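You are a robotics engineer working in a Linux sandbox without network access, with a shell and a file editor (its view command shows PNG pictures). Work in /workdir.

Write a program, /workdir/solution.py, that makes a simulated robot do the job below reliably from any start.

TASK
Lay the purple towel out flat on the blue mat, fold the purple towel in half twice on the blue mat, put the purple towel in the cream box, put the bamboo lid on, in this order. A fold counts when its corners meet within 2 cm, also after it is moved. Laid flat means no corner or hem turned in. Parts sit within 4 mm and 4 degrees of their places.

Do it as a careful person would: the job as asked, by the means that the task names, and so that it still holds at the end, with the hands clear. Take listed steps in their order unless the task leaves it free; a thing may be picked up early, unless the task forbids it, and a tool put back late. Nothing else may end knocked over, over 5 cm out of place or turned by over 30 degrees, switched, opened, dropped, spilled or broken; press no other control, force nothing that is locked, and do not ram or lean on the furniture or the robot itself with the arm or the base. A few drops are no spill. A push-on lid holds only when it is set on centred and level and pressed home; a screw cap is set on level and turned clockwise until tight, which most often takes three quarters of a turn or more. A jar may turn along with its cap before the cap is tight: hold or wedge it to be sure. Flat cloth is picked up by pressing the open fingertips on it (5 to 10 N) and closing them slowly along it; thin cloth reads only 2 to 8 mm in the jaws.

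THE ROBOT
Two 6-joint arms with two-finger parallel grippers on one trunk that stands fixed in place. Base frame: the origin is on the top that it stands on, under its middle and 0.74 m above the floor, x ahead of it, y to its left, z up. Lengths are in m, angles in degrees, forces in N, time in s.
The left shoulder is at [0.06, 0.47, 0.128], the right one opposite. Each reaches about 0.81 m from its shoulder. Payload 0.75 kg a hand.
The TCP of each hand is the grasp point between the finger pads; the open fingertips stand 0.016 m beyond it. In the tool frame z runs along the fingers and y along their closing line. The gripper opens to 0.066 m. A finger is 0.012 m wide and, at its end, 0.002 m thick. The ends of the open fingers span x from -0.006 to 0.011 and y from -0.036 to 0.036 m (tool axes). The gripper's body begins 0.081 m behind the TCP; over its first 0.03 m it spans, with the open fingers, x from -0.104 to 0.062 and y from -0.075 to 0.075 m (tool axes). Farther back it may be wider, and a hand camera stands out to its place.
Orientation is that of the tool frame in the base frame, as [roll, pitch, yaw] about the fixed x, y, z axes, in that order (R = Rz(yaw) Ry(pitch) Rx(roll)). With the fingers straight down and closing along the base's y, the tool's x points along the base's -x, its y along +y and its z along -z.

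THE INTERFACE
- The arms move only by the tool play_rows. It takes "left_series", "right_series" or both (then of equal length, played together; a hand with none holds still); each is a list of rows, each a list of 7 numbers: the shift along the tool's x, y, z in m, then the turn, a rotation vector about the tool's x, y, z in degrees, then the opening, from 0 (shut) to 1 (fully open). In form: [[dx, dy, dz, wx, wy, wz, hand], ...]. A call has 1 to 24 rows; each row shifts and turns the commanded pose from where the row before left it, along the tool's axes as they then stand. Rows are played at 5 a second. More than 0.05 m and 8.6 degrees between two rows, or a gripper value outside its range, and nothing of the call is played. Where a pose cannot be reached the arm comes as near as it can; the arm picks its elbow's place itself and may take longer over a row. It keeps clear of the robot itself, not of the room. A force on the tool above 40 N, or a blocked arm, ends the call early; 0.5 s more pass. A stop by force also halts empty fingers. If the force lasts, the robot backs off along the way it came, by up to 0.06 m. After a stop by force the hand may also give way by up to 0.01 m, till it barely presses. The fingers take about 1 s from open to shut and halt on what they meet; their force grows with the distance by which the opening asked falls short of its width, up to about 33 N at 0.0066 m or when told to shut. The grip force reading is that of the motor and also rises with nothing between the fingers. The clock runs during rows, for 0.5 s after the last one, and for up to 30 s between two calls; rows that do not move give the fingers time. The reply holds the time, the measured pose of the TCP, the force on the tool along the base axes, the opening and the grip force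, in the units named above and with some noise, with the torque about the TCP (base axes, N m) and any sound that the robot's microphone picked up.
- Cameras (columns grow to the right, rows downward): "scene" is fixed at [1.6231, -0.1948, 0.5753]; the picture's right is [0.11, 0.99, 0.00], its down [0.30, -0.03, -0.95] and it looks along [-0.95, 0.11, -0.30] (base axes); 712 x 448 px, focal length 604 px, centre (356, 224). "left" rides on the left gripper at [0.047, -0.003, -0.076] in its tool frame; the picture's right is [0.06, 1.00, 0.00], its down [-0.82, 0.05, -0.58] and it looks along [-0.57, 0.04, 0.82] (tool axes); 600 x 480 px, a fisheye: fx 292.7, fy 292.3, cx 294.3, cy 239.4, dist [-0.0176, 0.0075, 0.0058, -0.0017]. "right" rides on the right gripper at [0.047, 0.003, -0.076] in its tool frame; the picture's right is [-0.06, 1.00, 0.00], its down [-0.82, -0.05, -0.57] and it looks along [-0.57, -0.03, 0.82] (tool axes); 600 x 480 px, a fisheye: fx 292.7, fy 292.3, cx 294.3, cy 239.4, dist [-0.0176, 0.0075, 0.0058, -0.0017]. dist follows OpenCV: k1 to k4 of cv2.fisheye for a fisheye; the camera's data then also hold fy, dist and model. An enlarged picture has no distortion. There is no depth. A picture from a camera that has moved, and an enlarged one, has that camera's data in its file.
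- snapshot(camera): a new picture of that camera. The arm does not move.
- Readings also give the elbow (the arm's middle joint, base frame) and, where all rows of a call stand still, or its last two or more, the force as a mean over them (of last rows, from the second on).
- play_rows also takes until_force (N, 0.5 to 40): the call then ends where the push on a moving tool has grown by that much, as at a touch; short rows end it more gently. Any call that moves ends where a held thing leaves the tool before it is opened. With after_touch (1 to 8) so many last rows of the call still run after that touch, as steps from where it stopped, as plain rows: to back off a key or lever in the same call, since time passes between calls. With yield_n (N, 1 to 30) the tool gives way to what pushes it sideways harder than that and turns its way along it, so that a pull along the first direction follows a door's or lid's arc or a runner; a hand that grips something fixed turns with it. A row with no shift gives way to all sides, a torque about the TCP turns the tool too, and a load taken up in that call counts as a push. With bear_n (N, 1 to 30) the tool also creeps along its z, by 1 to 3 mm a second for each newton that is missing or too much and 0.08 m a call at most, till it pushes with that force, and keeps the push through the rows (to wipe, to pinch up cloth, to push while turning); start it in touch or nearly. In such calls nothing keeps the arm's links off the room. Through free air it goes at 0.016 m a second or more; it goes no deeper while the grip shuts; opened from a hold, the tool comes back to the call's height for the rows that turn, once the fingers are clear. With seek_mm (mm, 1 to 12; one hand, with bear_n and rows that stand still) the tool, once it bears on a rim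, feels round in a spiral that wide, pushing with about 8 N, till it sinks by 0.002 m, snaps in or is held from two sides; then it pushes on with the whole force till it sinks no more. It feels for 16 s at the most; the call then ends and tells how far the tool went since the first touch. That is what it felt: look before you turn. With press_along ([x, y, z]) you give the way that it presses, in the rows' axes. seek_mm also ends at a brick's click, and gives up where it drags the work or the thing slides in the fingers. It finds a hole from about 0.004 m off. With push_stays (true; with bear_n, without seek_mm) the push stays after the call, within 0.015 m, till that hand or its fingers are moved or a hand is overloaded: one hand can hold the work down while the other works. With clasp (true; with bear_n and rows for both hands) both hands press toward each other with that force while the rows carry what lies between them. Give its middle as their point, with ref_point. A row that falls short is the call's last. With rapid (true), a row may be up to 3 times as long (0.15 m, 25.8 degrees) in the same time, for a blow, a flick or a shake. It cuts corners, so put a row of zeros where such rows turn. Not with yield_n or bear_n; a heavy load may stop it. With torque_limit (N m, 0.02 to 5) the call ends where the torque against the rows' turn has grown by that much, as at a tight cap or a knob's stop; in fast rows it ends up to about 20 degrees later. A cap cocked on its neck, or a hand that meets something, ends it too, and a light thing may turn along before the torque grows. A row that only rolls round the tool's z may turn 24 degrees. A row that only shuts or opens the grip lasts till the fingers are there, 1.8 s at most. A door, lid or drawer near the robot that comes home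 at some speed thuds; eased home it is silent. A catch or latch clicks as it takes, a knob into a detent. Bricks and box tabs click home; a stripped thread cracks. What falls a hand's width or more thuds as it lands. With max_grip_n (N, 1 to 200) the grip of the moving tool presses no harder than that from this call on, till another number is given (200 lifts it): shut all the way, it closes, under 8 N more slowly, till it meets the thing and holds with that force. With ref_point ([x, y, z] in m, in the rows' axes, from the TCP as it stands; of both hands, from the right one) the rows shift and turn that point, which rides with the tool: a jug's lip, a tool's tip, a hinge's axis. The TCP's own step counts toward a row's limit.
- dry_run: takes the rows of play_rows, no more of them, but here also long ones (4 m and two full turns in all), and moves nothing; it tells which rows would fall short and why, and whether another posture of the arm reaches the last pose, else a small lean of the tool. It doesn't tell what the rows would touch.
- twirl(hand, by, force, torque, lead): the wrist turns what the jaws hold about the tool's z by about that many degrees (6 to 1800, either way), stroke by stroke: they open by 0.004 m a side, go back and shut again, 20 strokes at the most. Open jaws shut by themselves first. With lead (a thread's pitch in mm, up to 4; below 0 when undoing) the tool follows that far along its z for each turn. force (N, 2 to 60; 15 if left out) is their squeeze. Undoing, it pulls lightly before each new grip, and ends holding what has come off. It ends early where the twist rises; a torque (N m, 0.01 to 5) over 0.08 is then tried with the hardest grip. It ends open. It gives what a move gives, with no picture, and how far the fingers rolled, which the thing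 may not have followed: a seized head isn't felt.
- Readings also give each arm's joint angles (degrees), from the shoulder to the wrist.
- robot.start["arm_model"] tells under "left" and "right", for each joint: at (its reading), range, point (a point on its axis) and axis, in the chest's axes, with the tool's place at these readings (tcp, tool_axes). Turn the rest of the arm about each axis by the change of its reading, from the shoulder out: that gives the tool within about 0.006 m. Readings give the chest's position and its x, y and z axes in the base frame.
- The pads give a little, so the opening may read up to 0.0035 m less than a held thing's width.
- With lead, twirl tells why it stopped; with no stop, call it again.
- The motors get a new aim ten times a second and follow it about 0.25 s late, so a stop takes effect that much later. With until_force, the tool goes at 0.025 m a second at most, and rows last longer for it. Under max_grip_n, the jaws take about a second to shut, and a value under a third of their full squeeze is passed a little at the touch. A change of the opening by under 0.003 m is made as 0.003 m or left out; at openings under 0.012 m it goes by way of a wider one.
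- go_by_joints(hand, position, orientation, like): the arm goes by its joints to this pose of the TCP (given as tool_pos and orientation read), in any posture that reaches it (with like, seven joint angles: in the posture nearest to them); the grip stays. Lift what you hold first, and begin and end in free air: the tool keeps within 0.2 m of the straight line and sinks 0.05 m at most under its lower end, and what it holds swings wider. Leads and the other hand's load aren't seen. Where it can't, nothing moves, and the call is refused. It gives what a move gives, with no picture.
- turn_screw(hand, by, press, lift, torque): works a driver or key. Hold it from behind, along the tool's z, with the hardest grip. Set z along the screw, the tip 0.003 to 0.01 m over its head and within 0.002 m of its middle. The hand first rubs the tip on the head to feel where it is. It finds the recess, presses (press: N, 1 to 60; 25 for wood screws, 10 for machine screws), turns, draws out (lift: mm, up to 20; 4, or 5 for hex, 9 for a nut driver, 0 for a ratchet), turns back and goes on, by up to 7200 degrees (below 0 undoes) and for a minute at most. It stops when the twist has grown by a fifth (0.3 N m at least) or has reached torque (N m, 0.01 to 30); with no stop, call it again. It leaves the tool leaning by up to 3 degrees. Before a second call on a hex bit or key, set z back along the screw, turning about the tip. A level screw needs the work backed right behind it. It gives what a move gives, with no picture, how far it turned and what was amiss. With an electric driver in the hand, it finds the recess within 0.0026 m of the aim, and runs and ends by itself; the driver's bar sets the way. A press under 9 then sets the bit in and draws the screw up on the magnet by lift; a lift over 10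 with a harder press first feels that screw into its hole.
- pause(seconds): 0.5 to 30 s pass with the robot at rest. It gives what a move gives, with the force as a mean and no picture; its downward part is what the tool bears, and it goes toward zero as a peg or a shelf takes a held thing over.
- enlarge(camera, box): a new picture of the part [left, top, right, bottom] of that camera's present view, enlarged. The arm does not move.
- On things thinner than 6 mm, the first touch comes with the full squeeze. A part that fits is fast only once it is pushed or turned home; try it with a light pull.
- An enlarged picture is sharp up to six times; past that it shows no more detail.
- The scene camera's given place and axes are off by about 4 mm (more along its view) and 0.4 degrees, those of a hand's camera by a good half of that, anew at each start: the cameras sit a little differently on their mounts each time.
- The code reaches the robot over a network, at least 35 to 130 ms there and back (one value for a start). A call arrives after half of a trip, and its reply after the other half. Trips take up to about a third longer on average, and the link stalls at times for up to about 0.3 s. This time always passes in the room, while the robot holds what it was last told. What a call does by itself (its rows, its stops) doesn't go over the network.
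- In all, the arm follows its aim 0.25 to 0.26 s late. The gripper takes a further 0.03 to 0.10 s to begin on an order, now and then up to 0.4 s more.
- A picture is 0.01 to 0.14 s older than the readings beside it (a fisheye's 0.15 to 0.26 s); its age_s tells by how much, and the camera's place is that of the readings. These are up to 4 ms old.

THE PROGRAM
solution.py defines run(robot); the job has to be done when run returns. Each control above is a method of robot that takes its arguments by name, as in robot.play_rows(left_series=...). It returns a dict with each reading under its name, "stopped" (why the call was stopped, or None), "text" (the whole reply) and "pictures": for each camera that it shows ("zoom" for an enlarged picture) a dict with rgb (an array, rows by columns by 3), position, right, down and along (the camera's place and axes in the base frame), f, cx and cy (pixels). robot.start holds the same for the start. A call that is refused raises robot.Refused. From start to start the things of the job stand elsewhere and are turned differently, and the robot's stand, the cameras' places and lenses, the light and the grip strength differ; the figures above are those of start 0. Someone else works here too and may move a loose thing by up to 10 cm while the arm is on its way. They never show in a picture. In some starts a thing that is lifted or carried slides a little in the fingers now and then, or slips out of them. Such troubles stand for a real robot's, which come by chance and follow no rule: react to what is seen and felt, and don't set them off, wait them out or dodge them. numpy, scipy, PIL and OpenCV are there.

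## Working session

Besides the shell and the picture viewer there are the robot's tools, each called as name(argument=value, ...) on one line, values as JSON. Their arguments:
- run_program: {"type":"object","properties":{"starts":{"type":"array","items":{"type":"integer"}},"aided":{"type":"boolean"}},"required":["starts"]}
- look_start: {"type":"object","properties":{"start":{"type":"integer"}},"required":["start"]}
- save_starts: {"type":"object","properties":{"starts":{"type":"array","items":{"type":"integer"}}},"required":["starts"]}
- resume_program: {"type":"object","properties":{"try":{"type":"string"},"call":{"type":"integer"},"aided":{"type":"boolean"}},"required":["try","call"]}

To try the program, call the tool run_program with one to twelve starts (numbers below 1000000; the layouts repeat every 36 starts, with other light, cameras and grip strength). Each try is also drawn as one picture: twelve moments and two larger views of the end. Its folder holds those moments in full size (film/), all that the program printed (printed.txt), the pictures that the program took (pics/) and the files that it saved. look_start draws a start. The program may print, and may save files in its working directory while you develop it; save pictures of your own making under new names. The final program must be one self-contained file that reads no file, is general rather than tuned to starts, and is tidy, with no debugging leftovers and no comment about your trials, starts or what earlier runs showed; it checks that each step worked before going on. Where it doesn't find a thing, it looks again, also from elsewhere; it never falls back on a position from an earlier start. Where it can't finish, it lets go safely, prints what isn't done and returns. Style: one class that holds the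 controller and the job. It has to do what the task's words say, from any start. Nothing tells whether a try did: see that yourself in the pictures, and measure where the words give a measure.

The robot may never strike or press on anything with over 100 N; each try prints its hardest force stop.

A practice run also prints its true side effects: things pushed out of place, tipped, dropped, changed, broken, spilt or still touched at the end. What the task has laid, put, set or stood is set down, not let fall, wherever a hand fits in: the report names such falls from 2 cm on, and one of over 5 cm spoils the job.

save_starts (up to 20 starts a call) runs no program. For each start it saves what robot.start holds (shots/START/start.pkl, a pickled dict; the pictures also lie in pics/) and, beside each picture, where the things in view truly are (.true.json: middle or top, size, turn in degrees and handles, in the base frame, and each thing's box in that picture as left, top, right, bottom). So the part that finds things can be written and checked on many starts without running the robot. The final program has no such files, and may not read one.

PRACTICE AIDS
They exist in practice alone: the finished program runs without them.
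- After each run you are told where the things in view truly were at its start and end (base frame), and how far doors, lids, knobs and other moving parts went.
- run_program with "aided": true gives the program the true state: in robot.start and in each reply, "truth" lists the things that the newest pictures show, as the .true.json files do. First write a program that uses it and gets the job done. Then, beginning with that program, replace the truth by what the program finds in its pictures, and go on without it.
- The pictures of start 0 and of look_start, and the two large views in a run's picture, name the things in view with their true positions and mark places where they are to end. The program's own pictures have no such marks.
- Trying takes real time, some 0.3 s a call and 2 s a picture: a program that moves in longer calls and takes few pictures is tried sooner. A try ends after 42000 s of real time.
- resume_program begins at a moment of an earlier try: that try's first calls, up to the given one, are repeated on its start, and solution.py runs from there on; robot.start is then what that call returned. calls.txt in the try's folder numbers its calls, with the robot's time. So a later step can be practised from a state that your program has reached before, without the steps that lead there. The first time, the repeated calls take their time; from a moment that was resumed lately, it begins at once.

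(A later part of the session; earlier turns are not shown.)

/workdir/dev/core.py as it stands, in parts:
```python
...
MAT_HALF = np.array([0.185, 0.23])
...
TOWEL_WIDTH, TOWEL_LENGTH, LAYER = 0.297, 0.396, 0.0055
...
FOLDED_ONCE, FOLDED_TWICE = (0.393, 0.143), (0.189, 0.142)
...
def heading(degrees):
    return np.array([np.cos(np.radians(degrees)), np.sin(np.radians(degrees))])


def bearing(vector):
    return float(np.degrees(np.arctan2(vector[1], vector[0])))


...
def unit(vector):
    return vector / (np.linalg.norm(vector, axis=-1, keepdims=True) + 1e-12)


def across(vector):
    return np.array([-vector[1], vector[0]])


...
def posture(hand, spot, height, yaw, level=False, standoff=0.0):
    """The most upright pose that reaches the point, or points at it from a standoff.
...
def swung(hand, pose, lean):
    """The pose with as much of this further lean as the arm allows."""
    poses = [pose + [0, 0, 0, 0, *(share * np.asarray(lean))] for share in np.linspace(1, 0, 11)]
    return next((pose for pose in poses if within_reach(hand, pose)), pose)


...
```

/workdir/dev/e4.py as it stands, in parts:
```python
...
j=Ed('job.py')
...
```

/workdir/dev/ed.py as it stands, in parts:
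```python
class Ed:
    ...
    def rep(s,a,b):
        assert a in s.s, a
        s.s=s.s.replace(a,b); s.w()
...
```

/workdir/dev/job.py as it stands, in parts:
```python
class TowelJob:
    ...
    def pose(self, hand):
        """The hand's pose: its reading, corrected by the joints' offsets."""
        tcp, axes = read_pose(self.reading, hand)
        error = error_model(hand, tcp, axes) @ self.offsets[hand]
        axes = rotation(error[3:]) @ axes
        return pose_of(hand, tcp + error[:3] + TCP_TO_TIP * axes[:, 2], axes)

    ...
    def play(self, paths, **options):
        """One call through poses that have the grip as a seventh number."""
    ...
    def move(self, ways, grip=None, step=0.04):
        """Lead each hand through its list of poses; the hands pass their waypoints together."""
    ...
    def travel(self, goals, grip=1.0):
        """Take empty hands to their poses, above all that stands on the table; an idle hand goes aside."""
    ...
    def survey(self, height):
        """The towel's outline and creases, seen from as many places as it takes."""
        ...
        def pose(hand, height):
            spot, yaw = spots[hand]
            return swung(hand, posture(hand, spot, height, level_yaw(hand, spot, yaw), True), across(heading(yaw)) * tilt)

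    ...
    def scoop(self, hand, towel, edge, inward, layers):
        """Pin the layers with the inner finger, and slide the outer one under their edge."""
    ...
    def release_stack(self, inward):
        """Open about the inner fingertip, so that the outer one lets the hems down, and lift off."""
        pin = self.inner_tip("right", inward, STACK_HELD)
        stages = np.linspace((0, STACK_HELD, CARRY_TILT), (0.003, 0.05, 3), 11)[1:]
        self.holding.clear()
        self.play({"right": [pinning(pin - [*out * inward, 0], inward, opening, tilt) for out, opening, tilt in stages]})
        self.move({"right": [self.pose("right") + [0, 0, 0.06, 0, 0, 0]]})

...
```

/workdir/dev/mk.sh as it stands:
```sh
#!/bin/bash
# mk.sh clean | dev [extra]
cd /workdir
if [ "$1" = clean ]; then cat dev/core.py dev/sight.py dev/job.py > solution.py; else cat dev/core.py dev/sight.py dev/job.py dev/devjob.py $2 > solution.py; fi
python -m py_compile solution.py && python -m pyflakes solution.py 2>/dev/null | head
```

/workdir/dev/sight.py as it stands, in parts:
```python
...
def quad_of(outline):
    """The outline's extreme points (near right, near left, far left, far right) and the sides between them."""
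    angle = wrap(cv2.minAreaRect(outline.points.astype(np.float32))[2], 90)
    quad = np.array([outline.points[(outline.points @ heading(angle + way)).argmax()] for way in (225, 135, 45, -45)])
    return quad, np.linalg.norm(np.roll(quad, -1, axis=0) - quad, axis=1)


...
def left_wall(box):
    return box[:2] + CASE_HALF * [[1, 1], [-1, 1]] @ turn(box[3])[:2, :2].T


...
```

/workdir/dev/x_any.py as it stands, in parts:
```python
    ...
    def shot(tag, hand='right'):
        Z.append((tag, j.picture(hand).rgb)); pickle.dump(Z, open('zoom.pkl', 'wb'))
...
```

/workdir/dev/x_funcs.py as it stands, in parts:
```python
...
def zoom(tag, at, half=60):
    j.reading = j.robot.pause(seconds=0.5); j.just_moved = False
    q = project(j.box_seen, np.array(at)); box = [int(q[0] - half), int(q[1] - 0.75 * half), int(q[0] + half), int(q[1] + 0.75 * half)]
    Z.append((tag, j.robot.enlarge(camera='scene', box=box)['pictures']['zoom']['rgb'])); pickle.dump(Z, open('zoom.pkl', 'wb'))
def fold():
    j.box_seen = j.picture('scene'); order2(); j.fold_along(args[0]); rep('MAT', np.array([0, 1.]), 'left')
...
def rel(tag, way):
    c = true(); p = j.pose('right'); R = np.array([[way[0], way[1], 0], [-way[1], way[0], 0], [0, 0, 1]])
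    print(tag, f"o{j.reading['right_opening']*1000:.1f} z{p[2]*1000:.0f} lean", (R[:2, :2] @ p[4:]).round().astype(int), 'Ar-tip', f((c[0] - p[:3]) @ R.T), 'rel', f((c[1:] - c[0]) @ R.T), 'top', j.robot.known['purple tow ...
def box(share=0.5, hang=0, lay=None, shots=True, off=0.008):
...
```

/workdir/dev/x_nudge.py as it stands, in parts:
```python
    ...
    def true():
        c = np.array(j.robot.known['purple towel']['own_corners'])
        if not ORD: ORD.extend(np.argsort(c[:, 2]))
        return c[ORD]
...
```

```bash
cd /workdir; cat dev/x_funcs.py dev/x_any.py dev/devjob.py; cat dev/t_all.py; cat dev/plan.json
```

```text
def order2():
    c = np.array(j.robot.known['purple towel']['own_corners']); o = np.argsort(c[:, 1]); ORD.extend([*o[:2][np.argsort(c[o[:2], 2])], *o[2:][np.argsort(-c[o[2:], 2])]])
def zoom(tag, at, half=60):
    j.reading = j.robot.pause(seconds=0.5); j.just_moved = False
    q = project(j.box_seen, np.array(at)); box = [int(q[0] - half), int(q[1] - 0.75 * half), int(q[0] + half), int(q[1] + 0.75 * half)]
    Z.append((tag, j.robot.enlarge(camera='scene', box=box)['pictures']['zoom']['rgb'])); pickle.dump(Z, open('zoom.pkl', 'wb'))
def fold():
    j.box_seen = j.picture('scene'); order2(); j.fold_along(args[0]); rep('MAT', np.array([0, 1.]), 'left')
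def carry(inset=0.035, shots=False, laying=LAYING, boxed=True):
    towel = j.survey(4 * LAYER); near_right, near_left, far_left, far_right = quad_of(towel)[0]
    inward = unit(near_left + far_left - near_right - far_right); edge = near_right + inset * unit(far_right - near_right); home = edge + 0.08 * inward
    way, middle = -heading(j.box[3] - 9), j.box[:2] - 0.021 * across(heading(j.box[3]))
    if not boxed: way, middle = heading(bearing(inward) - 9), home
    j.scoop('right', towel, edge, inward, 4); rep('scooped', inward)
    if shots: zoom('scooped', [*edge + 0.05 * inward, 0.03])
    j.carry_stack(home, inward, [(-0.028, 0.055), (-0.01, 0.08), (0.04, 0.16), (0.04, 0.25)]); rep('hanging', inward)
    if shots: zoom('hanging', [*home + 0.04 * inward, 0.19], 80)
    j.carry_stack(middle, way, laying[:4]); j.carry_stack(middle, way, laying[4:]); rep('laid', way)
    if shots and not boxed: zoom('laid', [*edge + 0.06 * inward, 0.03])
    return way
def jaws(way, start, end, tilts, drift, n=10, **k):
    pin = j.inner_tip('right', way, start); j.holding.clear()
    j.play({'right': [pinning(pin - [*drift * s * way, 0], way, start + s * (end - start), tilts[0] + s * (tilts[1] - tilts[0])) for s in np.linspace(0, 1, n + 1)[1:]]}, **k)
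    rep('opened', way); print('   pin moved', f((j.inner_tip('right', way, end) - pin)[:2] @ way), 'z', f(j.inner_tip('right', way, end)[2])); return pin
def lift(way, tag='UP', o=FULL_OPENING):
    pin = j.inner_tip('right', way, o)
    j.move({'right': [pinning(pin + [0, 0, rise], way, o, 2) for rise in (0.004, 0.06)]}); rep(tag, way)
def smooth(way, pin, ahead=0.04, force=3, drift=0.008, floor=0.005):
    at = np.array([*pin[:2] + ahead * way, 0])
    j.move({'right': [pinning(at + [0, 0, h], way, 0.012, 0) for h in (0.07, floor + 4 * LAYER)]}, grip=0.012 / FULL_OPENING)
    j.play({'right': [[*j.pose('right'), 0.012 / FULL_OPENING]] * 3}, bear_n=force); rep('pressed', way)
    jaws(way, 0.012, FULL_OPENING, (0, 0), drift, bear_n=force); lift(way, 'SMOOTH')
HEM = [(0.05, 0.2), (0.05, 0.135), (0.035, 0.105), (0.0, 0.075), (-0.022, 0.055), (-0.03, 0.042), (-0.027, 0.024)]
def hem(inset=0.095, shots=True, laying=HEM, boxed=False):
    towel = j.survey(4 * LAYER); near_right, near_left, far_left, far_right = quad_of(towel)[0]
    inward = unit(far_left + far_right - near_right - near_left); edge = near_right + inset * unit(near_left - near_right); home = edge + 0.0715 * inward
    rep('BEFORE', inward)
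    way, middle = (across(heading(j.box[3])), j.box[:2] + (0.095 - inset) * heading(j.box[3]) + 0.01 * across(heading(j.box[3]))) if boxed else (inward, home)
    j.scoop('right', towel, edge, inward, 4); rep('scooped', inward)
    if shots: zoom('scooped', [*edge + 0.05 * inward, 0.03])
    j.carry_stack(home, inward, [(-0.02, 0.055), (-0.005, 0.08), (0.03, 0.14), (0.03, 0.2)]); rep('hanging', inward)
    if shots: zoom('hanging', [*home + 0.03 * inward, 0.15], 70); shot('hanging')
    j.carry_stack(middle, way, laying[:4]); j.carry_stack(middle, way, laying[4:]); rep('laid', way)
    if shots and not boxed: zoom('laid', [*edge + 0.06 * inward, 0.03])
    return way

def held(p, z, bear, tilt, roll=0):
    w = heading(bear); return swung('right', posture('right', p, z, yaw_across(w)), tilt * w + roll * across(w))
def rel(tag, way):
    c = true(); p = j.pose('right'); R = np.array([[way[0], way[1], 0], [-way[1], way[0], 0], [0, 0, 1]])
    print(tag, f"o{j.reading['right_opening']*1000:.1f} z{p[2]*1000:.0f} lean", (R[:2, :2] @ p[4:]).round().astype(int), 'Ar-tip', f((c[0] - p[:3]) @ R.T), 'rel', f((c[1:] - c[0]) @ R.T), 'top', j.robot.known['purple towel']['top_z'], 'spread', round(1000 * np.linalg.norm(c[:, None, :2] - c[:, :2], axis=-1).max()))
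def box(share=0.5, hang=0, lay=None, shots=True, off=0.008):
    towel = j.survey(4 * LAYER); near_right, near_left, far_left, far_right = quad_of(towel)[0]
    inward = unit(far_left + far_right - near_right - near_left); edge = near_right + share * (near_left - near_right); home = edge + 0.0715 * inward; b0 = bearing(inward)
    way = -across(heading(j.box[3])); b1 = bearing(way); middle = j.box[:2] + off * way + (share - 0.5) * 0.189 * across(way)
    Z.append(('mat', j.views[-1]['rgb'])); j.scoop('right', towel, edge, inward, 4); rel('scooped', inward)
    j.move({'right': [held(home + a * inward, z, b0, t) for a, z, t in ((-0.02, 0.05, 15), (-0.005, 0.08, max(hang, 0)))]}, grip=0); rel('low', inward)
    j.move({'right': [held(home + 0.01 * inward, z, b0 + d, hang) for z, d in ((0.12, -10), (0.16, -50), (0.21, -90))]}, grip=0); rel('lifted', heading(b0 - 90))
    lay = lay or [(0.035, 0.22, hang, 0), (0.05, 0.14, hang, 0), (0.04, 0.108, hang, 0), (0.0, 0.075, hang, 0), (-0.022, 0.055, hang / 2 + 5, 0), (-0.03, 0.042, 15, 0), (-0.027, 0.024, 21, 0)]
    for part in (lay[:1], lay[1:3], lay[3:4], lay[4:5], lay[5:]):
        j.move({'right': [held(middle + a * way + l * across(way), z, b1, t) for a, z, t, l in part]}, grip=0); rel('stage', way)
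        if shots and part[0] in (lay[0], lay[3]): zoom('stage', j.pose('right')[:3] - [0, 0, 0.03], 70)
    if shots: zoom('laid', j.pose('right')[:3], 60)
    j.release_stack(way); rel('UP', way)
    j.travel({'right': posture('right', j.box[:2] - 0.03 * heading(j.box[3]), 0.2, j.box[3])}); shot('in box')
def pat(hand, spot, yaw, floor=0, force=4, grip=0.7, tag='pat', way=np.array([0, 1.])):
    j.move({hand: [posture(hand, spot, floor + h, yaw) for h in (0.06, 4 * LAYER)]}, grip=grip)
    j.play({hand: [[*j.pose(hand), grip]] * 4}, bear_n=force)
    j.move({hand: [j.pose(hand) + [0, 0, 0.05, 0, 0, 0]]}); rep(tag, way, hand)
def pat2(*insets):
    c = true()[0]
    for a, b in insets: pat('left', c[:2] + [a, b], 0)
def patbox(*places):
    way = -across(heading(j.box[3]))
    for a, l in places: pat('right', j.box[:2] + a * way + l * across(way), j.box[3], 0.004, way=way)
def lay(t=-5, drag=1):
    return [(a, z, tt, drag * l) for a, z, tt, l in [(0.035,0.22,t,-0.03),(0.05,0.14,t,-0.03),(0.042,0.108,t,-0.03),(0.003,0.075,t,-0.03),(-0.022,0.055,t/2+6,-0.025),(-0.032,0.04,15,-0.012),(-0.031,0.028,21,0.005),(-0.026,0.024,21,0.016)]]

def experiment(j):
    global CAP
    CAP = 3000
    import json
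    k = int(open('/workdir/dev/k.txt').read()); open('/workdir/dev/k.txt', 'w').write(str(k + 1))
    plan = json.load(open('/workdir/dev/plan.json'))[k]; print('VARIANT', plan)
    st, args = pickle.load(open('/workdir/runs/' + plan[0] + '.pkl', 'rb')); vars(j).update(st); j.mat_doubt = np.zeros((6, 6))
    for th in j.robot.truth or []: j.robot.known[th['name']] = th
    ORD = []; Z = []; f = lambda a: str((np.asarray(a) * 1000).round().astype(int).tolist()).replace(', ', ' ')
    def true():
        c = np.array(j.robot.known['purple towel']['own_corners'])
        if not ORD: ORD.extend(np.argsort(c[:, 2]))
        return c[ORD]
    def rep(tag, way, hand='right'):
        c = true(); R = np.array([[way[0], way[1], 0], [-way[1], way[0], 0], [0, 0, 1]]); t = j.robot.known['purple towel']
        print(tag, f"o{j.reading[hand + '_opening']*1000:.1f}", 'tip', f(j.pose(hand)[:3]), 'bottom', f(c[0]), 'rel', f((c[1:] - c[0]) @ R.T), 'top', t['top_z'], 'spread', round(1000 * np.linalg.norm(c[:, None, :2] - c[:, :2], axis=-1).max()))
    def shot(tag, hand='right'):
        Z.append((tag, j.picture(hand).rgb)); pickle.dump(Z, open('zoom.pkl', 'wb'))
    space = globals() | locals()
    exec(open('/workdir/dev/x_funcs.py').read(), space)
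    exec(plan[1], space)


import os, sys, time, pickle, re, traceback
np.set_printoptions(precision=4, suppress=True, linewidth=220)
START = int(re.search(r'start(\d+)', os.getcwd()).group(1))
LOG = open('log.txt', 'w', buffering=1)
def say(*a): print(*a, file=LOG)
_print = print
def print(*a, **k):
    _print(*a, **k)
    if 'file' not in k: _print('PRINT', *a, file=LOG)
def r3(a, n=3): return np.round(np.asarray(a, float), n).tolist()
CAP = 480
class Spy:
    def __init__(s, robot, n=0):
        s._r = robot; s.start = robot.start; s.Refused = robot.Refused; s.n = n; s.truth = robot.start.get('truth'); s.calls = []; s.t = robot.start.get('t', 0); s.known = {}; s.lidlog = False
    def __getattr__(s, name):
        def f(**k):
            t = time.time()
            if s.t > CAP: raise KeyboardInterrupt('cap')
            try: r = getattr(s._r, name)(**k)
            except s.Refused as e:
                say('REFUSED', name, e); raise
            s.n += 1; s.t = r.get('t', s.t)
            if r.get('truth'):
                s.truth = r['truth']
                for th in r['truth']: s.known[th['name']] = th
            s.calls.append((name, k, {a: b for a, b in r.items() if a not in ('pictures', 'text')} | {'offsets': dict(s.job.offsets)}))
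            if name == 'play_rows' and s.lidlog:
                say('      lid', *[(t['centre'], t['yaw'], t['tilt']) for t in r.get('truth') or [] if t['name'] in ('bamboo lid', 'cream box') and 'centre' in t])
            if name == 'play_rows':
                hs = [h for h in HANDS if h + '_series' in k]
                say(f'    #{s.n} t{r["t"]} w{time.time()-t:.0f} n{len(k[hs[0]+"_series"])}', *[f"|{h[0]} {r[h+'_tool_pos']} {r[h+'_orientation']} F{r[h+'_contact_force']} o{r[h+'_opening']} g{r[h+'_finger_force']}" for h in hs], (r['stopped'] or '')[:90],
                    *[l[:200] for l in r['text'].split('\n') if 'reach' in l or 'sound' in l or 'hear' in l])
            return r
        return f
class Dev(TowelJob):
    def __init__(s, robot, n=0):
        super().__init__(Spy(robot, n)); s.views = []; s.notes = []; s.robot.job = s
    def err(s, h): return error_model(h, *read_pose(s.reading, h)) @ s.offsets[h]
    def tw(s):
        t = s.robot.known.get('purple towel')
        return '' if t is None else f"corners {r3(t['own_corners'])} open {t.get('lies_open')}"
    def picture(s, camera):
        v = super().picture(camera)
        if camera == 'scene':
            say(f'    #{s.robot.n} scene v{len(s.views)}'); s.keep('scene', v)
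        return v
    def look(s, hand, *a, **k):
        t = time.process_time()
        v = super().look(hand, *a, **k)
        say(f'    #{s.robot.n} look', hand, f'v{len(s.views)}', v.exact, (s.err(hand)[:3] * 1000).round(1), np.degrees(s.err(hand)[3:]).round(1), 'th', r3(np.degrees(s.offsets[hand][:6]),1), r3(s.offsets[hand][6:]*1000,0), 'pose', s.pose(hand).round(3), f'cpu {time.process_time()-t:.1f}')
        s.keep(hand, v); return v
    def keep(s, name, v):
        s.views.append(dict(name=name, call=s.robot.n, step=getattr(s, '_step', ''), rgb=v.rgb, at=v.at.copy(), axes=v.axes, focal=v.focal, centre=v.centre, fisheye=v.fisheye, cast=s.cast.get(name, (0, 0)), truth=s.robot.truth,
                            poses={h: s.pose(h) for h in HANDS}, mat=None if s.mat is None else s.mat.copy(), box=s.box, reading={a: b for a, b in s.reading.items() if a not in ('pictures', 'text')}, error={h: s.err(h) for h in HANDS}, offsets=dict(s.offsets)))
    def state(s): return {k: v for k, v in vars(s).items() if k not in ('robot', 'views', 'reading', 'notes', 'box_seen')}
    def progress(s, towel, *a):
        r = super().progress(towel, *a)
        quad, sides = quad_of(towel)
        say('  PROGRESS', a, '->', r, 'quad', r3(quad), 'sides', r3(sides), 'area', round(towel.area, 4), 'unseen', int(towel.unseen.sum()), 'creases', len(towel.creases), 'flaws', r3([c.flaw for c in corners_of(towel)], 1))
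        say('  TRUTH', s.tw())
        s.notes.append(('towel', s.robot.n, len(s.views), towel, r))
        return r
    def corners_meet(s, towel, indices, folds, *a):
        s.notes.append(('meet', s.robot.n, len(s.views), towel, (indices, folds)))
        r = super().corners_meet(towel, indices, folds, *a); say('  MEET', r, folds, 'sides', r3(quad_of(towel)[1]), s.overreach, s.tw()); return r
    def box_moved(s):
        r = super().box_moved(); say('  MOVED?', r, [(t['centre'], t['yaw']) for n, t in s.robot.known.items() if n == 'cream box']); return r
    def save(s): pickle.dump((s.views, s.robot.calls), open('log.pkl', 'wb')); pickle.dump(s.notes, open('notes.pkl', 'wb'))
def _logged(name):
    def f(s, *a, **k):
        say(f'STEP {name} at #{s.robot.n} t{s.robot.t} v{len(s.views)}')
        os.makedirs('states', exist_ok=True); pickle.dump((s.state(), a), open(f'states/{s.robot.n}_{name}.pkl', 'wb'))
        before, s._step = getattr(s, '_step', ''), name
        s.robot.lidlog |= name == 'grip_knob'
        try: return getattr(TowelJob, name)(s, *a, **k)
        except Setback as e:
            say(f'SETBACK in {name}: {e}'); raise
        finally:
            s._step = before
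            if name in ('find_box', 'put_lid_on', 'grip_knob', 'work_in'):
                say('  BOX', r3(s.box, 4) if s.box is not None else None, 'lid', r3(s.lid, 4) if s.lid is not None else None, [(n, {k: v for k, v in t.items() if k in ('centre', 'middle', 'turn', 'turn_deg', 'yaw', 'tilt')}) for n, t in s.robot.known.items() if n in ('cream box', 'bamboo lid')])
            if name == 'put_in_box': say('  INBOX', s.tw())
            if name in ('spread', 'fold_across', 'fold_along', 'put_in_box', 'put_lid_on'): s.save()
    return f
for _n in 'find_mat find_box survey make_room spread shake_out hang_by_tip take_tail lay_by_diagonal lay_out fold_across fold_along slide_clear put_in_box scoop release_stack put_lid_on grip_knob work_in put_lid_back recover'.split():
    if hasattr(TowelJob, _n): setattr(Dev, _n, _logged(_n))
_fit_rectangle = fit_rectangle
def fit_rectangle(view, image, half, pose, *a):
    p, h = _fit_rectangle(view, image, half, pose, *a); say('      fit', r3(p[:3], 4), r3(p[3:], 2), r3(h, 2)); return p, h
_corner_gap = corner_gap
def corner_gap(*a):
    r = _corner_gap(*a); say('  GAP', r3(r * 1000, 1), round(1000 * np.linalg.norm(r), 1)); return r
def run(robot):
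    j = Dev(robot)
    try: experiment(j)
    except (Exception, KeyboardInterrupt):
        traceback.print_exc(limit=-3); traceback.print_exc(file=LOG)
    say('END', j.robot.t); j.save()
def experiment(j): j.run()
exec(open('/workdir/dev/t_fold.py').read().split("if __name__")[0])
import ast
f=lambda a: str((np.asarray(a)*1000).round().astype(int).tolist()).replace(', ',' ')
def table(n,s):
    txt=open(f'/workdir/runs/{n:03d}_start{s}/log.txt').read().split('\n'); gaps=[]
    for l in txt:
        if l.startswith('  GAP'): gaps.append(l[6:].strip())
        m=re.match(r'  MEET (\w+) (\d) sides (\[.*?\]) (\[.*?\]) corners (\[\[.*\]\])',l)
        if not m: continue
        P=np.array(ast.literal_eval(m.group(5))); sides=ast.literal_eval(m.group(3))
        if m.group(2)=='1':
            o=np.argsort(P[:,1]); R,Lf=P[o[:2]],P[o[2:]]; R=R[np.argsort(R[:,2])]; Lf=Lf[np.argsort(Lf[:,2])]
            al=unit(R[0,:2]-Lf[0,:2]); M=np.array([al,-across(al)])
            print(n,s,'F1',m.group(1),'B-A (right,over): left',f(M@(Lf[1]-Lf[0])[:2]),'right',f(M@(R[1]-R[0])[:2]),f(sides),gaps)
        else:
            P=P[np.argsort(P[:,2])]; inbox=sides[0]<sides[1]
            if inbox:
                yaw=float(re.findall(r"BOX \[[^,]*,[^,]*,[^,]*, (-?[\d.]+)",'\n'.join(txt))[-1]); w=heading(yaw)
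            else: w=np.array([0,1.])
            M=np.array([w,across(w)])
            print(n,s,'  BOX' if inbox else ' F2',m.group(1),'(in,out)',f((P[1:,:2]-P[0,:2])@M.T),'z',f(P[:,2]),'spread',round(1000*np.linalg.norm(P[:,None,:2]-P[:,:2],axis=-1).max()),f(sides),gaps)
        gaps=[]
for n in sys.argv[1:]:
    for d in runs(n): table(int(n),int(d.split('start')[1]))
[["082_start52/states/127_fold_along", "fold(); pat2((0.05,0.035)); box(0.5,-8,off=0,lay=lay(-8),shots=False); patbox((-0.02,0.005),(-0.02,-0.04))"], ["059_start40/states/104_fold_along", "fold(); pat2((0.05,0.035)); box(0.5,-8,off=0,lay=lay(-8),shots=False); patbox((-0.02,0.005),(-0.02,-0.04))"]]
```

```bash
cd /workdir; grep -n "STACK_\|LAYING\|CARRY_TILT\|MOST_TILT" dev/core_v11.py; awk '/def let_down/,/the lid$/' dev/job_v11.py; ls runs | tail -30
```

```text
33:FOLD_SHIFT, FOLD_INSET, STACK_INSET, STACK_SKEW = 0.0115, 0.05, 0.035, 9
34:STACK_ROOM, STACK_HELD, STACK_LEAST = 0.07, 0.012, 0.008
35:SCOOP_TILTS, CARRY_TILT = (19, 20.5, 22, 24, 26.5, *[28] * 8), 21
36:LAYING = [(0.08, 0.25), (0.08, 0.18), (0.062, 0.148), (0.012, 0.1), (-0.027, 0.068), (-0.038, 0.052), (-0.035, 0.024)]
    def let_down(self, hand, inward, held, tilt):
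        """Open about the inner fingertip, so that the outer one lets the held edge down, and lift off outward."""
        pin, opening = self.inner_tip(hand, held), held + 0.033
        stages = np.linspace((held, self.pose(hand)[4:] @ inward), (opening, tilt), 11)[1:]
        self.holding.clear()
        self.play({hand: [pinning(pin, inward, *stage) for stage in stages]})
        pin = self.inner_tip(hand, opening)
        self.play({hand: [pinning(pin + [*-out * inward, rise], inward, opening + 0.6 * out, tilt * (1 - 30 * out))
                          for out, rise in ((0.002, 0.004), (0.006, 0.012), (0.012, 0.03), (0.012, 0.06))]})

    def scoop(self, towel, edge, inward):
        """Pin the stack with the right hand's inner finger, and slide the outer one under its edge."""
        def pose(height):
            return pinning(np.array([*edge + 0.054 * inward, height]), inward, FULL_OPENING, SCOOP_TILTS[0])[:6]

        self.travel({"right": pose(0.08)})
        edge = edge + (self.found_again("right", towel, edge, 0.018) - edge) @ inward * inward
        self.settle({"right": pose(0.036)}, 0.003)
        self.move({"right": [pose(4 * LAYER)]})
        self.play({"right": [[*self.pose("right"), 1.0]] * 4}, bear_n=6)
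        pin = self.inner_tip("right", FULL_OPENING)
        rows = [pinning(pin, inward, *stage) for stage in zip(np.linspace(FULL_OPENING, STACK_HELD, 13), SCOOP_TILTS)][1:]
        self.play({"right": [*rows, [*rows[-1][:6], 0]]}, bear_n=6)
        self.holding.add("right")

    def carry_stack(self, origin, inward, stages):
        """Lead the stack's held end through stages: how far inward of the origin, and how high."""
        poses = [posture("right", origin + ahead * inward, height, bearing(inward) - 90) for ahead, height in stages]
        self.move({"right": [swung("right", pose, CARRY_TILT * inward) for pose in poses]}, grip=0)

    def release_stack(self, inward):
        self.let_down("right", inward, STACK_HELD, 13)

    def put_in_box(self, towel):
        """Lift the folded towel by its loose corners, which hang it a little askew, and lay it in the box."""
        near_right, near_left, far_left, far_right = quad_of(towel)[0]
        inward = unit(near_left + far_left - near_right - far_right)
        edge = near_right + STACK_INSET * unit(far_right - near_right)
        home = edge + 0.08 * inward
        self.find_box()
        way, way_back = -heading(self.box[3] - STACK_SKEW), heading(bearing(inward) - STACK_SKEW)
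        middle = self.box[:2] - 0.021 * across(heading(self.box[3]))
        self.scoop(towel, edge, inward)
        self.carry_stack(home, inward, [(-0.028, 0.055)])
        if self.reading["right_opening"] < STACK_LEAST:
            self.carry_stack(home, inward, LAYING[-1:])
            self.release_stack(inward)
            raise Setback("the fingers did not catch all layers")
        self.carry_stack(home, inward, [(-0.01, 0.08), (0.04, 0.16), (0.04, 0.25)])
        for stages in (LAYING[:2], LAYING[2:4]):
            self.carry_stack(middle, way, stages)
            moved = self.box_moved()
            if moved or self.reading["right_opening"] < STACK_LEAST:
                self.carry_stack(middle, way, LAYING[:1])
                self.carry_stack(home, way_back, LAYING)
                self.release_stack(way_back)
                raise Setback("the box was moved" if moved else "a layer slipped out of the fingers")
        self.carry_stack(middle, way, LAYING[4:])
        self.release_stack(way)
        towel = outline_of([self.find_box()], 0.004 + 4 * LAYER)
        if towel is None or depth_in(self.box, towel.points).min() < -0.002:
            raise Setback("the towel does not lie inside the box")
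        if not (has_size(towel, FOLDED_TWICE[::-1], 0.02) and self.corners_meet(towel, {"right": 3}, 2)):
            raise Setback("the folds came apart in the box")

    # ------------------------------------------------------------ the lid
065_start46
065_start47
066_start42
067_start44
068_start44
069_start44
070_start44
071_start46
072_start46
073_start46
074_start40
075_start40
076_start40
077_start48
077_start49
077_start50
077_start51
078_start40
079_start40
080_start40
081_start40
082_start52
082_start53
082_start54
082_start55
083_start52
084_start52
085_start52
086_start52
087_start40
```

```bash
cd /workdir/dev; cat >> x_funcs.py <<'EOF'
def spath(t):
    s = (t - 21) / 44
    return [(0.08 - 0.027 * s, 0.2, t), (0.08 - 0.027 * s, 0.175, t), (0.062 - 0.022 * s, 0.148 - 0.013 * s, t), (0.012 - 0.012 * s, 0.1 - 0.005 * s, t), (-0.027 - 0.004 * s, 0.07, min(t, 55)), (-0.038 - 0.003 * s, 0.052, min(t, 42)), (-0.035, 0.024, 21)]
def loose(t=65, inset=0.035, skew=9, boxed=False, shots=True, path=None, off=(0, 0.021)):
    towel = j.survey(4 * LAYER); near_right, near_left, far_left, far_right = quad_of(towel)[0]
    inward = unit(near_left + far_left - near_right - far_right); edge = near_right + inset * unit(far_right - near_right); home = edge + 0.08 * inward; b0 = bearing(inward)
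    b1, middle = b0 - skew, home
    if boxed: b1 = j.box[3] - skew; middle = j.box[:2] + off[0] * heading(j.box[3]) + off[1] * across(heading(j.box[3]))
    way = heading(b1)
    def at(p, z, b, tilt): return swung('right', posture('right', p, z, b - 90), tilt * heading(b))
    rel('BEFORE', inward); j.scoop('right', towel, edge, inward, 4); rel('scooped', inward)
    j.move({'right': [at(home + a * inward, z, b0, 21) for a, z in ((-0.028, 0.055), (-0.01, 0.08), (0.04, 0.16), (0.04, 0.24))]}, grip=0)
    path = path or spath(t)
    if boxed: j.move({'right': [at(middle + path[0][0] * way, 0.25, b1, path[0][2])]}, grip=0)
    for n, part in enumerate((path[:2], path[2:4], path[4:6], path[6:])):
        j.move({'right': [at(middle + a * way, z, b1, tt) for a, z, tt in part]}, grip=0); rel('stage', way)
        if shots: zoom('stage', [*middle + 0.02 * way, 0.06 if n else 0.1], 70)
    j.release_stack(way); rel('UP', heading(b1 + skew))
    if shots: zoom('up', [*middle, 0.04], 70)
    if boxed: j.travel({'right': posture('right', j.box[:2] - 0.03 * heading(j.box[3]), 0.2, j.box[3])}); shot('in box')
EOF
cat > plan.json <<'EOF'
[["082_start52/states/127_fold_along", "fold(); loose(65); loose(45, shots=False); loose(80, shots=False)"]]
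EOF
echo 0 > k.txt; ./mk.sh dev dev/x_any.py; cat t_z.py
```

```text
exec(open('/workdir/dev/tools.py').read())
sheet([label(cv2.resize(im,(480,360),interpolation=cv2.INTER_AREA),f'{n} {t}') for n in sys.argv[1:] for t,im in pickle.load(open(runs(n)[0]+'/zoom.pkl','rb'))],4)
```

resume_program(try="082_start52", call=127, aided=true)

```text
start 52: the program ran to its end; ended at 304 s after 99 calls; force stops 0; side effects: tw towel is still touched; picture: runs/088_start52/film.png
truly, at the start (base frame, m): purple towel middle [0.318, 0.486, 0.02], its own corners [[0.311, 0.407, 0.003], [0.44, 0.487, 0.009], [0.238, 0.565, 0.003], [0.274, 0.401, 0.003]], 32% lying open; blue mat top [0.385, 0.155, 0.0], turned 90.0 degrees; cream box top [0.332, -0.167, 0.005], turned 106.0 degrees; cream box middle [0.332, -0.167, 0.028], turned 106.0 degrees; bamboo lid middle [0.333, -0.438, 0.017], turned 92.0 degrees
truly, at the end (base frame, m): purple towel middle [0.284, 0.089, 0.169], its own corners [[0.261, 0.093, 0.202], [0.235, 0.094, 0.188], [0.2, 0.065, 0.226], [0.266, 0.087, 0.188]], 13% lying open; blue mat top [0.385, 0.155, 0.0], turned 90.0 degrees; cream box top [0.339, -0.194, 0.005], turned 103.0 degrees; cream box middle [0.339, -0.194, 0.028], turned 103.0 degrees; bamboo lid middle [0.333, -0.438, 0.017], turned 92.0 degrees
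VARIANT ['082_start52/states/127_fold_along', 'fold(); loose(65); loose(45, shots=False); loose(80, shots=False)']
MAT o46.0 tip [286 -59 76] bottom [233 -56 3] rel [[-9 -2 6] [-10 2 12] [3 -8 19]] top 0.029 spread 16
BEFORE o65.9 z313 lean [ 5 -3] Ar-tip [33 63 -310] rel [[-9 -2 6] [-10 2 12] [3 -8 19]] top 0.029 spread 16
scooped o4.2 z13 lean [26  0] Ar-tip [-15 40 -8] rel [[-9 -3 7] [-4 -10 11] [3 -11 16]] top 0.029 spread 14
stage o2.9 z196 lean [83 -4] Ar-tip [-122 28 -192] rel [[-9 -3 11] [103 1 184] [107 3 191]] top 0.199 spread 116
stage o2.9 z85 lean [64  0] Ar-tip [-66 27 -81] rel [[-9 -2 8] [3 28 -1] [51 5 85]] top 0.091 spread 60
stage o2.7 z51 lean [42  0] Ar-tip [-22 31 -47] rel [[-9 -2 9] [4 29 -1] [10 1 57]] top 0.062 spread 33
stage o2.7 z31 lean [21  0] Ar-tip [-32 32 -27] rel [[-9 -3 10] [4 31 -1] [16 -3 38]] top 0.045 spread 36
UP o49.8 z78 lean [2 0] Ar-tip [-8 33 -74] rel [[-9 -1 7] [10 40 -1] [11 13 10]] top 0.051 spread 44
BEFORE o65.7 z326 lean [1 0] Ar-tip [50 -1 -322] rel [[-9 -2 7] [3 41 -1] [8 14 10]] top 0.051 spread 44
scooped o12.3 z12 lean [28  0] Ar-tip [-12 -3 -10] rel [[0 4 2] [-19 20 1] [-8 35 41]] top 0.059 spread 36
stage o11.4 z200 lean [58 -1] Ar-tip [-3 0 -24] rel [[4 2 9] [-2 27 -7] [-34 29 42]] top 0.235 spread 46
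stage o10.8 z85 lean [44  0] Ar-tip [-9 2 -23] rel [[8 2 8] [-4 24 -6] [-21 28 51]] top 0.125 spread 39
stage o10.8 z54 lean [38  0] Ar-tip [-12 -2 -26] rel [[9 5 9] [-3 28 -2] [-16 32 55]] top 0.092 spread 37
stage o10.6 z30 lean [22  0] Ar-tip [-20 -9 -26] rel [[12 7 9] [-2 34 4] [5 39 61]] top 0.076 spread 39
UP o50.0 z77 lean [1 0] Ar-tip [-37 -22 -74] rel [[0 12 1] [-4 53 0] [4 45 14]] top 0.054 spread 53
BEFORE o65.9 z320 lean [0 0] Ar-tip [52 -29 -317] rel [[0 12 1] [-7 53 0] [2 44 13]] top 0.054 spread 53
scooped o13.1 z10 lean [28  0] Ar-tip [-27 -11 -7] rel [[12 5 0] [-4 27 0] [7 54 39]] top 0.052 spread 55
Traceback (most recent call last):
  File "<string>", line 1, in <module>
  File "<string>", line 93, in loose
  File "solution.py", line 770, in move
    raise Setback("a hand does not get to its place")
<run_path>.Setback: a hand does not get to its place
```

```bash
cd /workdir/dev; grep -n "STEP scoop" -A14 ../runs/088_start52/log.txt | sed -n 16,32p | cut -c1-200; python t_z.py 88
```

```text
--
30:STEP scoop at #29 t211.2 v8
31-    #30 t214.3 w2 n10 |r [0.2739, -0.0517, 0.0827] [162.6, -2.8, -179.7] F[5.3, 7.7, -0.7] o0.0659 g0.0 
32-    #32 look right v8 True [-6.2  8.   2.2] [ 1.4 -2.9  2.3] th [0.5, 0.5, -0.5, -1.1, -2.4, -2.0] [-11.0, -0.0, 2.0] pose [ 0.267 -0.038  0.07   2.451 -0.704 19.045] cpu 0.1
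33-    #33 t216.6 w1 n2 |r [0.275, -0.0486, 0.0522] [161.0, -2.1, 180.0] F[0.2, 1.6, 5.9] o0.0657 g0.0 
34-    #34 t217.4 w1 n1 |r [0.2731, -0.0436, 0.0465] [160.9, -2.3, -179.8] F[-3.4, -0.2, 13.5] o0.0642 g0.0 
35-    #35 t218.2 w2 n1 |r [0.2724, -0.0424, 0.0437] [161.6, -2.4, -179.4] F[-3.9, -0.6, 17.4] o0.0636 g0.0 
36-    #36 t219.0 w3 n1 |r [0.2721, -0.0389, 0.039] [160.8, -2.2, -179.4] F[-3.7, 6.1, 34.4] o0.0633 g0.0 
37-    #37 t220.4 w5 n4 |r [0.2743, -0.0522, 0.0379] [162.6, -3.1, -179.6] F[1.1, 8.5, 11.9] o0.0638 g0.0 
38-    #38 t224.5 w16 n13 |r [0.2794, -0.0379, 0.0253] [155.0, -4.0, 178.7] F[-2.0, -7.9, 8.0] o0.0042 g20.1 
39-PRINT scooped o4.2 z13 lean [26  0] Ar-tip [-15 40 -8] rel [[-9 -3 7] [-4 -10 11] [3 -11 16]] top 0.029 spread 14
40-    #39 t226.9 w11 n8 |r [0.271, 0.055, 0.2249] [142.1, 3.3, 178.5] F[2.8, 5.1, -0.7] o0.0038 g20.1 
41-    #40 t229.3 w10 n8 |r [0.2807, 0.0587, 0.205] [94.7, 0.6, 170.8] F[0.5, -0.1, 3.3] o0.0029 g20.2 
42-PRINT stage o2.9 z196 lean [83 -4] Ar-tip [-122 28 -192] rel [[-9 -3 11] [103 1 184] [107 3 191]] top 0.199 spread 116
43-    #43 t232.0 w6 n4 |r [0.2721, 0.0072, 0.0978] [113.5, -3.5, 172.9] F[3.7, 6.6, -4.2] o0.0029 g19.8 
44-PRINT stage o2.9 z85 lean [64  0] Ar-tip [-66 27 -81] rel [[-9 -2 8] [3 28 -1] [51 5 85]] top 0.091 spread 60
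--
```

View /workdir/view/a.png

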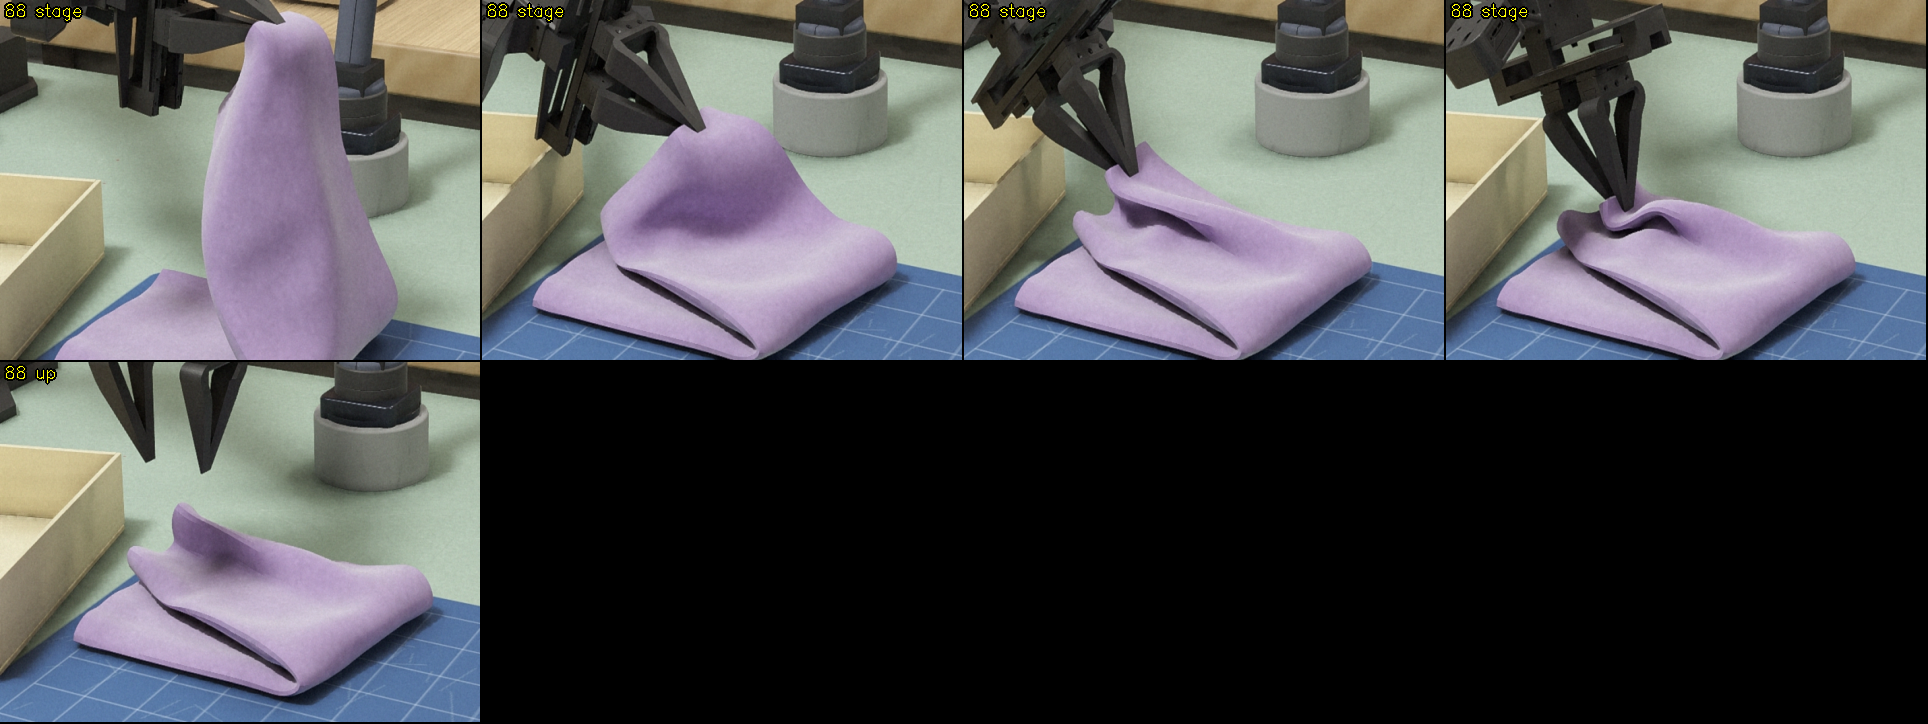

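```bash
cd /workdir/dev; awk '/def slide_clear/,/def inner_tip/' job_v11.py; grep -n "slide_clear" -B6 -A3 job_v11.py | sed -n 1,30p
```

```text
    def slide_clear(self, middle, yaw):
        """Slide the folded towel under the open fingertips, so that the right hand has room beside the box."""
        right = max(left_wall(self.box)[:, 1].max() + STACK_ROOM, self.mat[1] - MAT_HALF[1] + 0.03)
        shift = np.maximum([self.mat[0] - 0.09, right + FOLDED_TWICE[0] / 2] - middle, 0)
        if np.linalg.norm(shift) > 0.008:
            self.move({"left": [posture("left", middle, height, yaw) for height in (0.06, 3 * LAYER)]}, grip=1.0)
            here = self.pose("left")
            self.play({"left": [[*here + [*share * shift, 0, 0, 0, 0], 1] for share in [0] * 3 + [*np.linspace(0, 1, 9)]]}, bear_n=3)
            self.move({"left": [self.pose("left") + [0, 0, 0.05, 0, 0, 0]]})

    def inner_tip(self, hand, opening):
558-                            for share, height in ((0.12, 0.06), (0.3, 0.11), (0.62, 0.12))]})
559-        corner = corner_near(self.look("left"), corner, 2 * LAYER)
560-        self.move({"left": [posture("left", corner + offset - back * along, height, yaw)
561-                            for back, height in ((0.04, 0.1), (0.015, 0.075), (0.004, 0.05))]})
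562-        self.settle({"left": posture("left", corner + offset, 0.036, yaw)})
563-        self.let_down("left", -along, 0.006, 0)
564:        self.slide_clear(corner + (FOLDED_TWICE[1] * outward - FOLDED_TWICE[0] * along) / 2, yaw)
565-
566:    def slide_clear(self, middle, yaw):
567-        """Slide the folded towel under the open fingertips, so that the right hand has room beside the box."""
568-        right = max(left_wall(self.box)[:, 1].max() + STACK_ROOM, self.mat[1] - MAT_HALF[1] + 0.03)
569-        shift = np.maximum([self.mat[0] - 0.09, right + FOLDED_TWICE[0] / 2] - middle, 0)
```

```bash
cd /workdir/dev; cat >> x_funcs.py <<'EOF'
def clear():
    middle = true()[0][:2] + [0.071, 0.094]; yaw = 0
    right = max(left_wall(j.box)[:, 1].max() + 0.07, j.mat[1] - MAT_HALF[1] + 0.03)
    shift = np.maximum([j.mat[0] - 0.09, right + FOLDED_TWICE[0] / 2] - middle, 0)
    if np.linalg.norm(shift) > 0.008:
        j.move({"left": [posture("left", middle, height, yaw) for height in (0.06, 3 * LAYER)]}, grip=1.0)
        here = j.pose("left")
        j.play({"left": [[*here + [*share * shift, 0, 0, 0, 0], 1] for share in [0] * 3 + [*np.linspace(0, 1, 9)]]}, bear_n=3)
        j.move({"left": [j.pose("left") + [0, 0, 0.05, 0, 0, 0]]})
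EOF
python - <<'EOF'
exec(open('ed.py').read())
e=Ed('x_funcs.py')
e.rep("""    def at(p, z, b, tilt): return swung('right', posture('right', p, z, b - 90), tilt * heading(b))
""","""    def at(p, z, b, tilt):
        q = posture('right', p, z, b - 90); return swung('right', q, max(tilt - q[4:] @ heading(b), 0) * heading(b))
""")
e.rep("j.scoop('right', towel, edge, inward, 4); rel('scooped', inward)\n    j.move({'right': [at(","j.scoop('right', towel, edge, inward, 4); rel('scooped', inward); assert j.reading['right_opening'] > 0.008\n    j.move({'right': [at(")
EOF
cat ed.py; grep -n "def at" -A2 x_funcs.py
cat > plan.json <<'EOF'
[["082_start52/states/127_fold_along", "fold(); clear(); loose(65); loose(45, shots=False); loose(75, shots=False)"]]
EOF
echo 0 > k.txt
```

```text
class Ed:
    def __init__(s,p): s.p='/workdir/dev/'+p; s.s=open(s.p).read()
    def rep(s,a,b):
        assert a in s.s, a
        s.s=s.s.replace(a,b); s.w()
    def between(s,a,b,new):
        i=s.s.index(a); j=s.s.index(b,i); s.s=s.s[:i]+new+s.s[j:]; s.w()
    def w(s): open(s.p,'w').write(s.s)
87:    def at(p, z, b, tilt):
88-        q = posture('right', p, z, b - 90); return swung('right', q, max(tilt - q[4:] @ heading(b), 0) * heading(b))
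89-    rel('BEFORE', inward); j.scoop('right', towel, edge, inward, 4); rel('scooped', inward); assert j.reading['right_opening'] > 0.008
```

resume_program(try="082_start52", call=127, aided=true)

```text
start 52: the program ran to its end; ended at 316 s after 99 calls; force stops 0; side effects: none; picture: runs/089_start52/film.png
truly, at the start (base frame, m): purple towel middle [0.318, 0.486, 0.02], its own corners [[0.311, 0.407, 0.003], [0.44, 0.487, 0.009], [0.238, 0.565, 0.003], [0.274, 0.401, 0.003]], 32% lying open; blue mat top [0.385, 0.155, 0.0], turned 90.0 degrees; cream box top [0.332, -0.167, 0.005], turned 106.0 degrees; cream box middle [0.332, -0.167, 0.028], turned 106.0 degrees; bamboo lid middle [0.333, -0.438, 0.017], turned 92.0 degrees
truly, at the end (base frame, m): purple towel middle [0.273, 0.088, 0.02], its own corners [[0.205, 0.021, 0.003], [0.205, 0.014, 0.003], [0.208, 0.009, 0.014], [0.216, 0.038, 0.003]], 21% lying open; blue mat top [0.385, 0.155, 0.0], turned 90.0 degrees; cream box top [0.334, -0.185, 0.005], turned 104.0 degrees; cream box middle [0.334, -0.185, 0.028], turned 104.0 degrees; bamboo lid middle [0.333, -0.438, 0.017], turned 92.0 degrees; lamp tube board middle [0.245, -0.26, -0.183], turned 90.0 degrees; dust extractor housing middle [0.242, 0.045, -0.318], turned 90.0 degrees; lamp cover board middle [0.245, 0.35, -0.187], turned 90.0 degrees
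VARIANT ['082_start52/states/127_fold_along', 'fold(); clear(); loose(65); loose(45, shots=False); loose(75, shots=False)']
MAT o46.0 tip [286 -61 77] bottom [233 -56 3] rel [[-9 -1 6] [-11 1 12] [2 -10 19]] top 0.029 spread 17
BEFORE o65.9 z323 lean [ 6 -3] Ar-tip [71 -18 -320] rel [[-9 -2 6] [-11 1 12] [2 -8 18]] top 0.028 spread 16
scooped o11.8 z9 lean [29 -1] Ar-tip [-14 30 3] rel [[-7 1 -2] [-15 2 12] [-4 0 31]] top 0.047 spread 15
stage o10.3 z194 lean [60 -6] Ar-tip [-11 29 -10] rel [[-6 -2 -5] [-17 4 5] [-22 2 29]] top 0.22 spread 23
stage o10.3 z86 lean [64 -2] Ar-tip [-11 29 -9] rel [[-6 -2 -4] [-18 4 5] [-24 0 29]] top 0.109 spread 24
stage o10.1 z54 lean [43  0] Ar-tip [-13 29 -8] rel [[-9 -1 3] [-16 3 17] [-12 -3 41]] top 0.087 spread 16
stage o10.1 z28 lean [21  0] Ar-tip [-15 29 -5] rel [[-8 -3 9] [-9 3 26] [5 -2 46]] top 0.069 spread 16
UP o49.6 z73 lean [1 0] Ar-tip [-5 29 -70] rel [[-21 8 0] [-27 5 3] [-19 -1 14]] top 0.044 spread 27
BEFORE o65.5 z319 lean [ 4 -2] Ar-tip [88 -39 -316] rel [[-20 8 0] [-27 6 3] [-19 -1 14]] top 0.044 spread 27
scooped o14.8 z11 lean [28  0] Ar-tip [-9 34 2] rel [[-10 2 -3] [-15 0 2] [-11 4 41]] top 0.059 spread 15
stage o12.3 z182 lean [45 -8] Ar-tip [-9 33 -5] rel [[-6 -5 -10] [-13 0 -5] [-26 8 33]] top 0.222 spread 27
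stage o12.3 z92 lean [45 -3] Ar-tip [-10 33 -2] rel [[-5 -3 -11] [-12 0 -5] [-26 5 32]] top 0.131 spread 26
stage o12.2 z56 lean [43  0] Ar-tip [-10 33 0] rel [[-6 -3 -10] [-13 0 -4] [-25 3 34]] top 0.095 spread 25
stage o12.0 z30 lean [21  0] Ar-tip [-11 33 4] rel [[-8 -3 -6] [-12 0 1] [-8 2 40]] top 0.078 spread 12
UP o50.3 z76 lean [1 0] Ar-tip [-18 29 -73] rel [[-14 13 0] [-17 13 5] [-17 6 12]] top 0.042 spread 22
BEFORE o65.9 z320 lean [ 4 -1] Ar-tip [79 -26 -317] rel [[-15 11 0] [-18 11 5] [-16 3 12]] top 0.042 spread 21
scooped o18.2 z11 lean [28  0] Ar-tip [-3 27 -4] rel [[-13 1 -5] [-20 0 -3] [-19 4 9]] top 0.049 spread 20
stage o16.1 z195 lean [77 -3] Ar-tip [5 24 -8] rel [[-3 1 -16] [-11 3 -15] [-22 7 -5]] top 0.214 spread 23
stage o16.1 z94 lean [75 -1] Ar-tip [5 24 -7] rel [[-5 2 -16] [-12 4 -15] [-23 6 -4]] top 0.114 spread 24
stage o15.4 z45 lean [42  0] Ar-tip [2 25 -11] rel [[-12 4 -10] [-18 6 -5] [-22 7 11]] top 0.073 spread 23
stage o14.6 z27 lean [21  0] Ar-tip [-2 26 -13] rel [[-17 3 -4] [-19 3 3] [-18 6 21]] top 0.063 spread 19
UP o50.3 z71 lean [1 0] Ar-tip [6 24 -68] rel [[-18 10 0] [-26 10 -1] [-25 5 6]] top 0.045 spread 27
```

```bash
cd /workdir/dev; python t_z.py 89; ls ../runs/089_start52/film | tail -4
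```

```text
08_275s.png
09_281s.png
10_312s.png
11_316s.png
```

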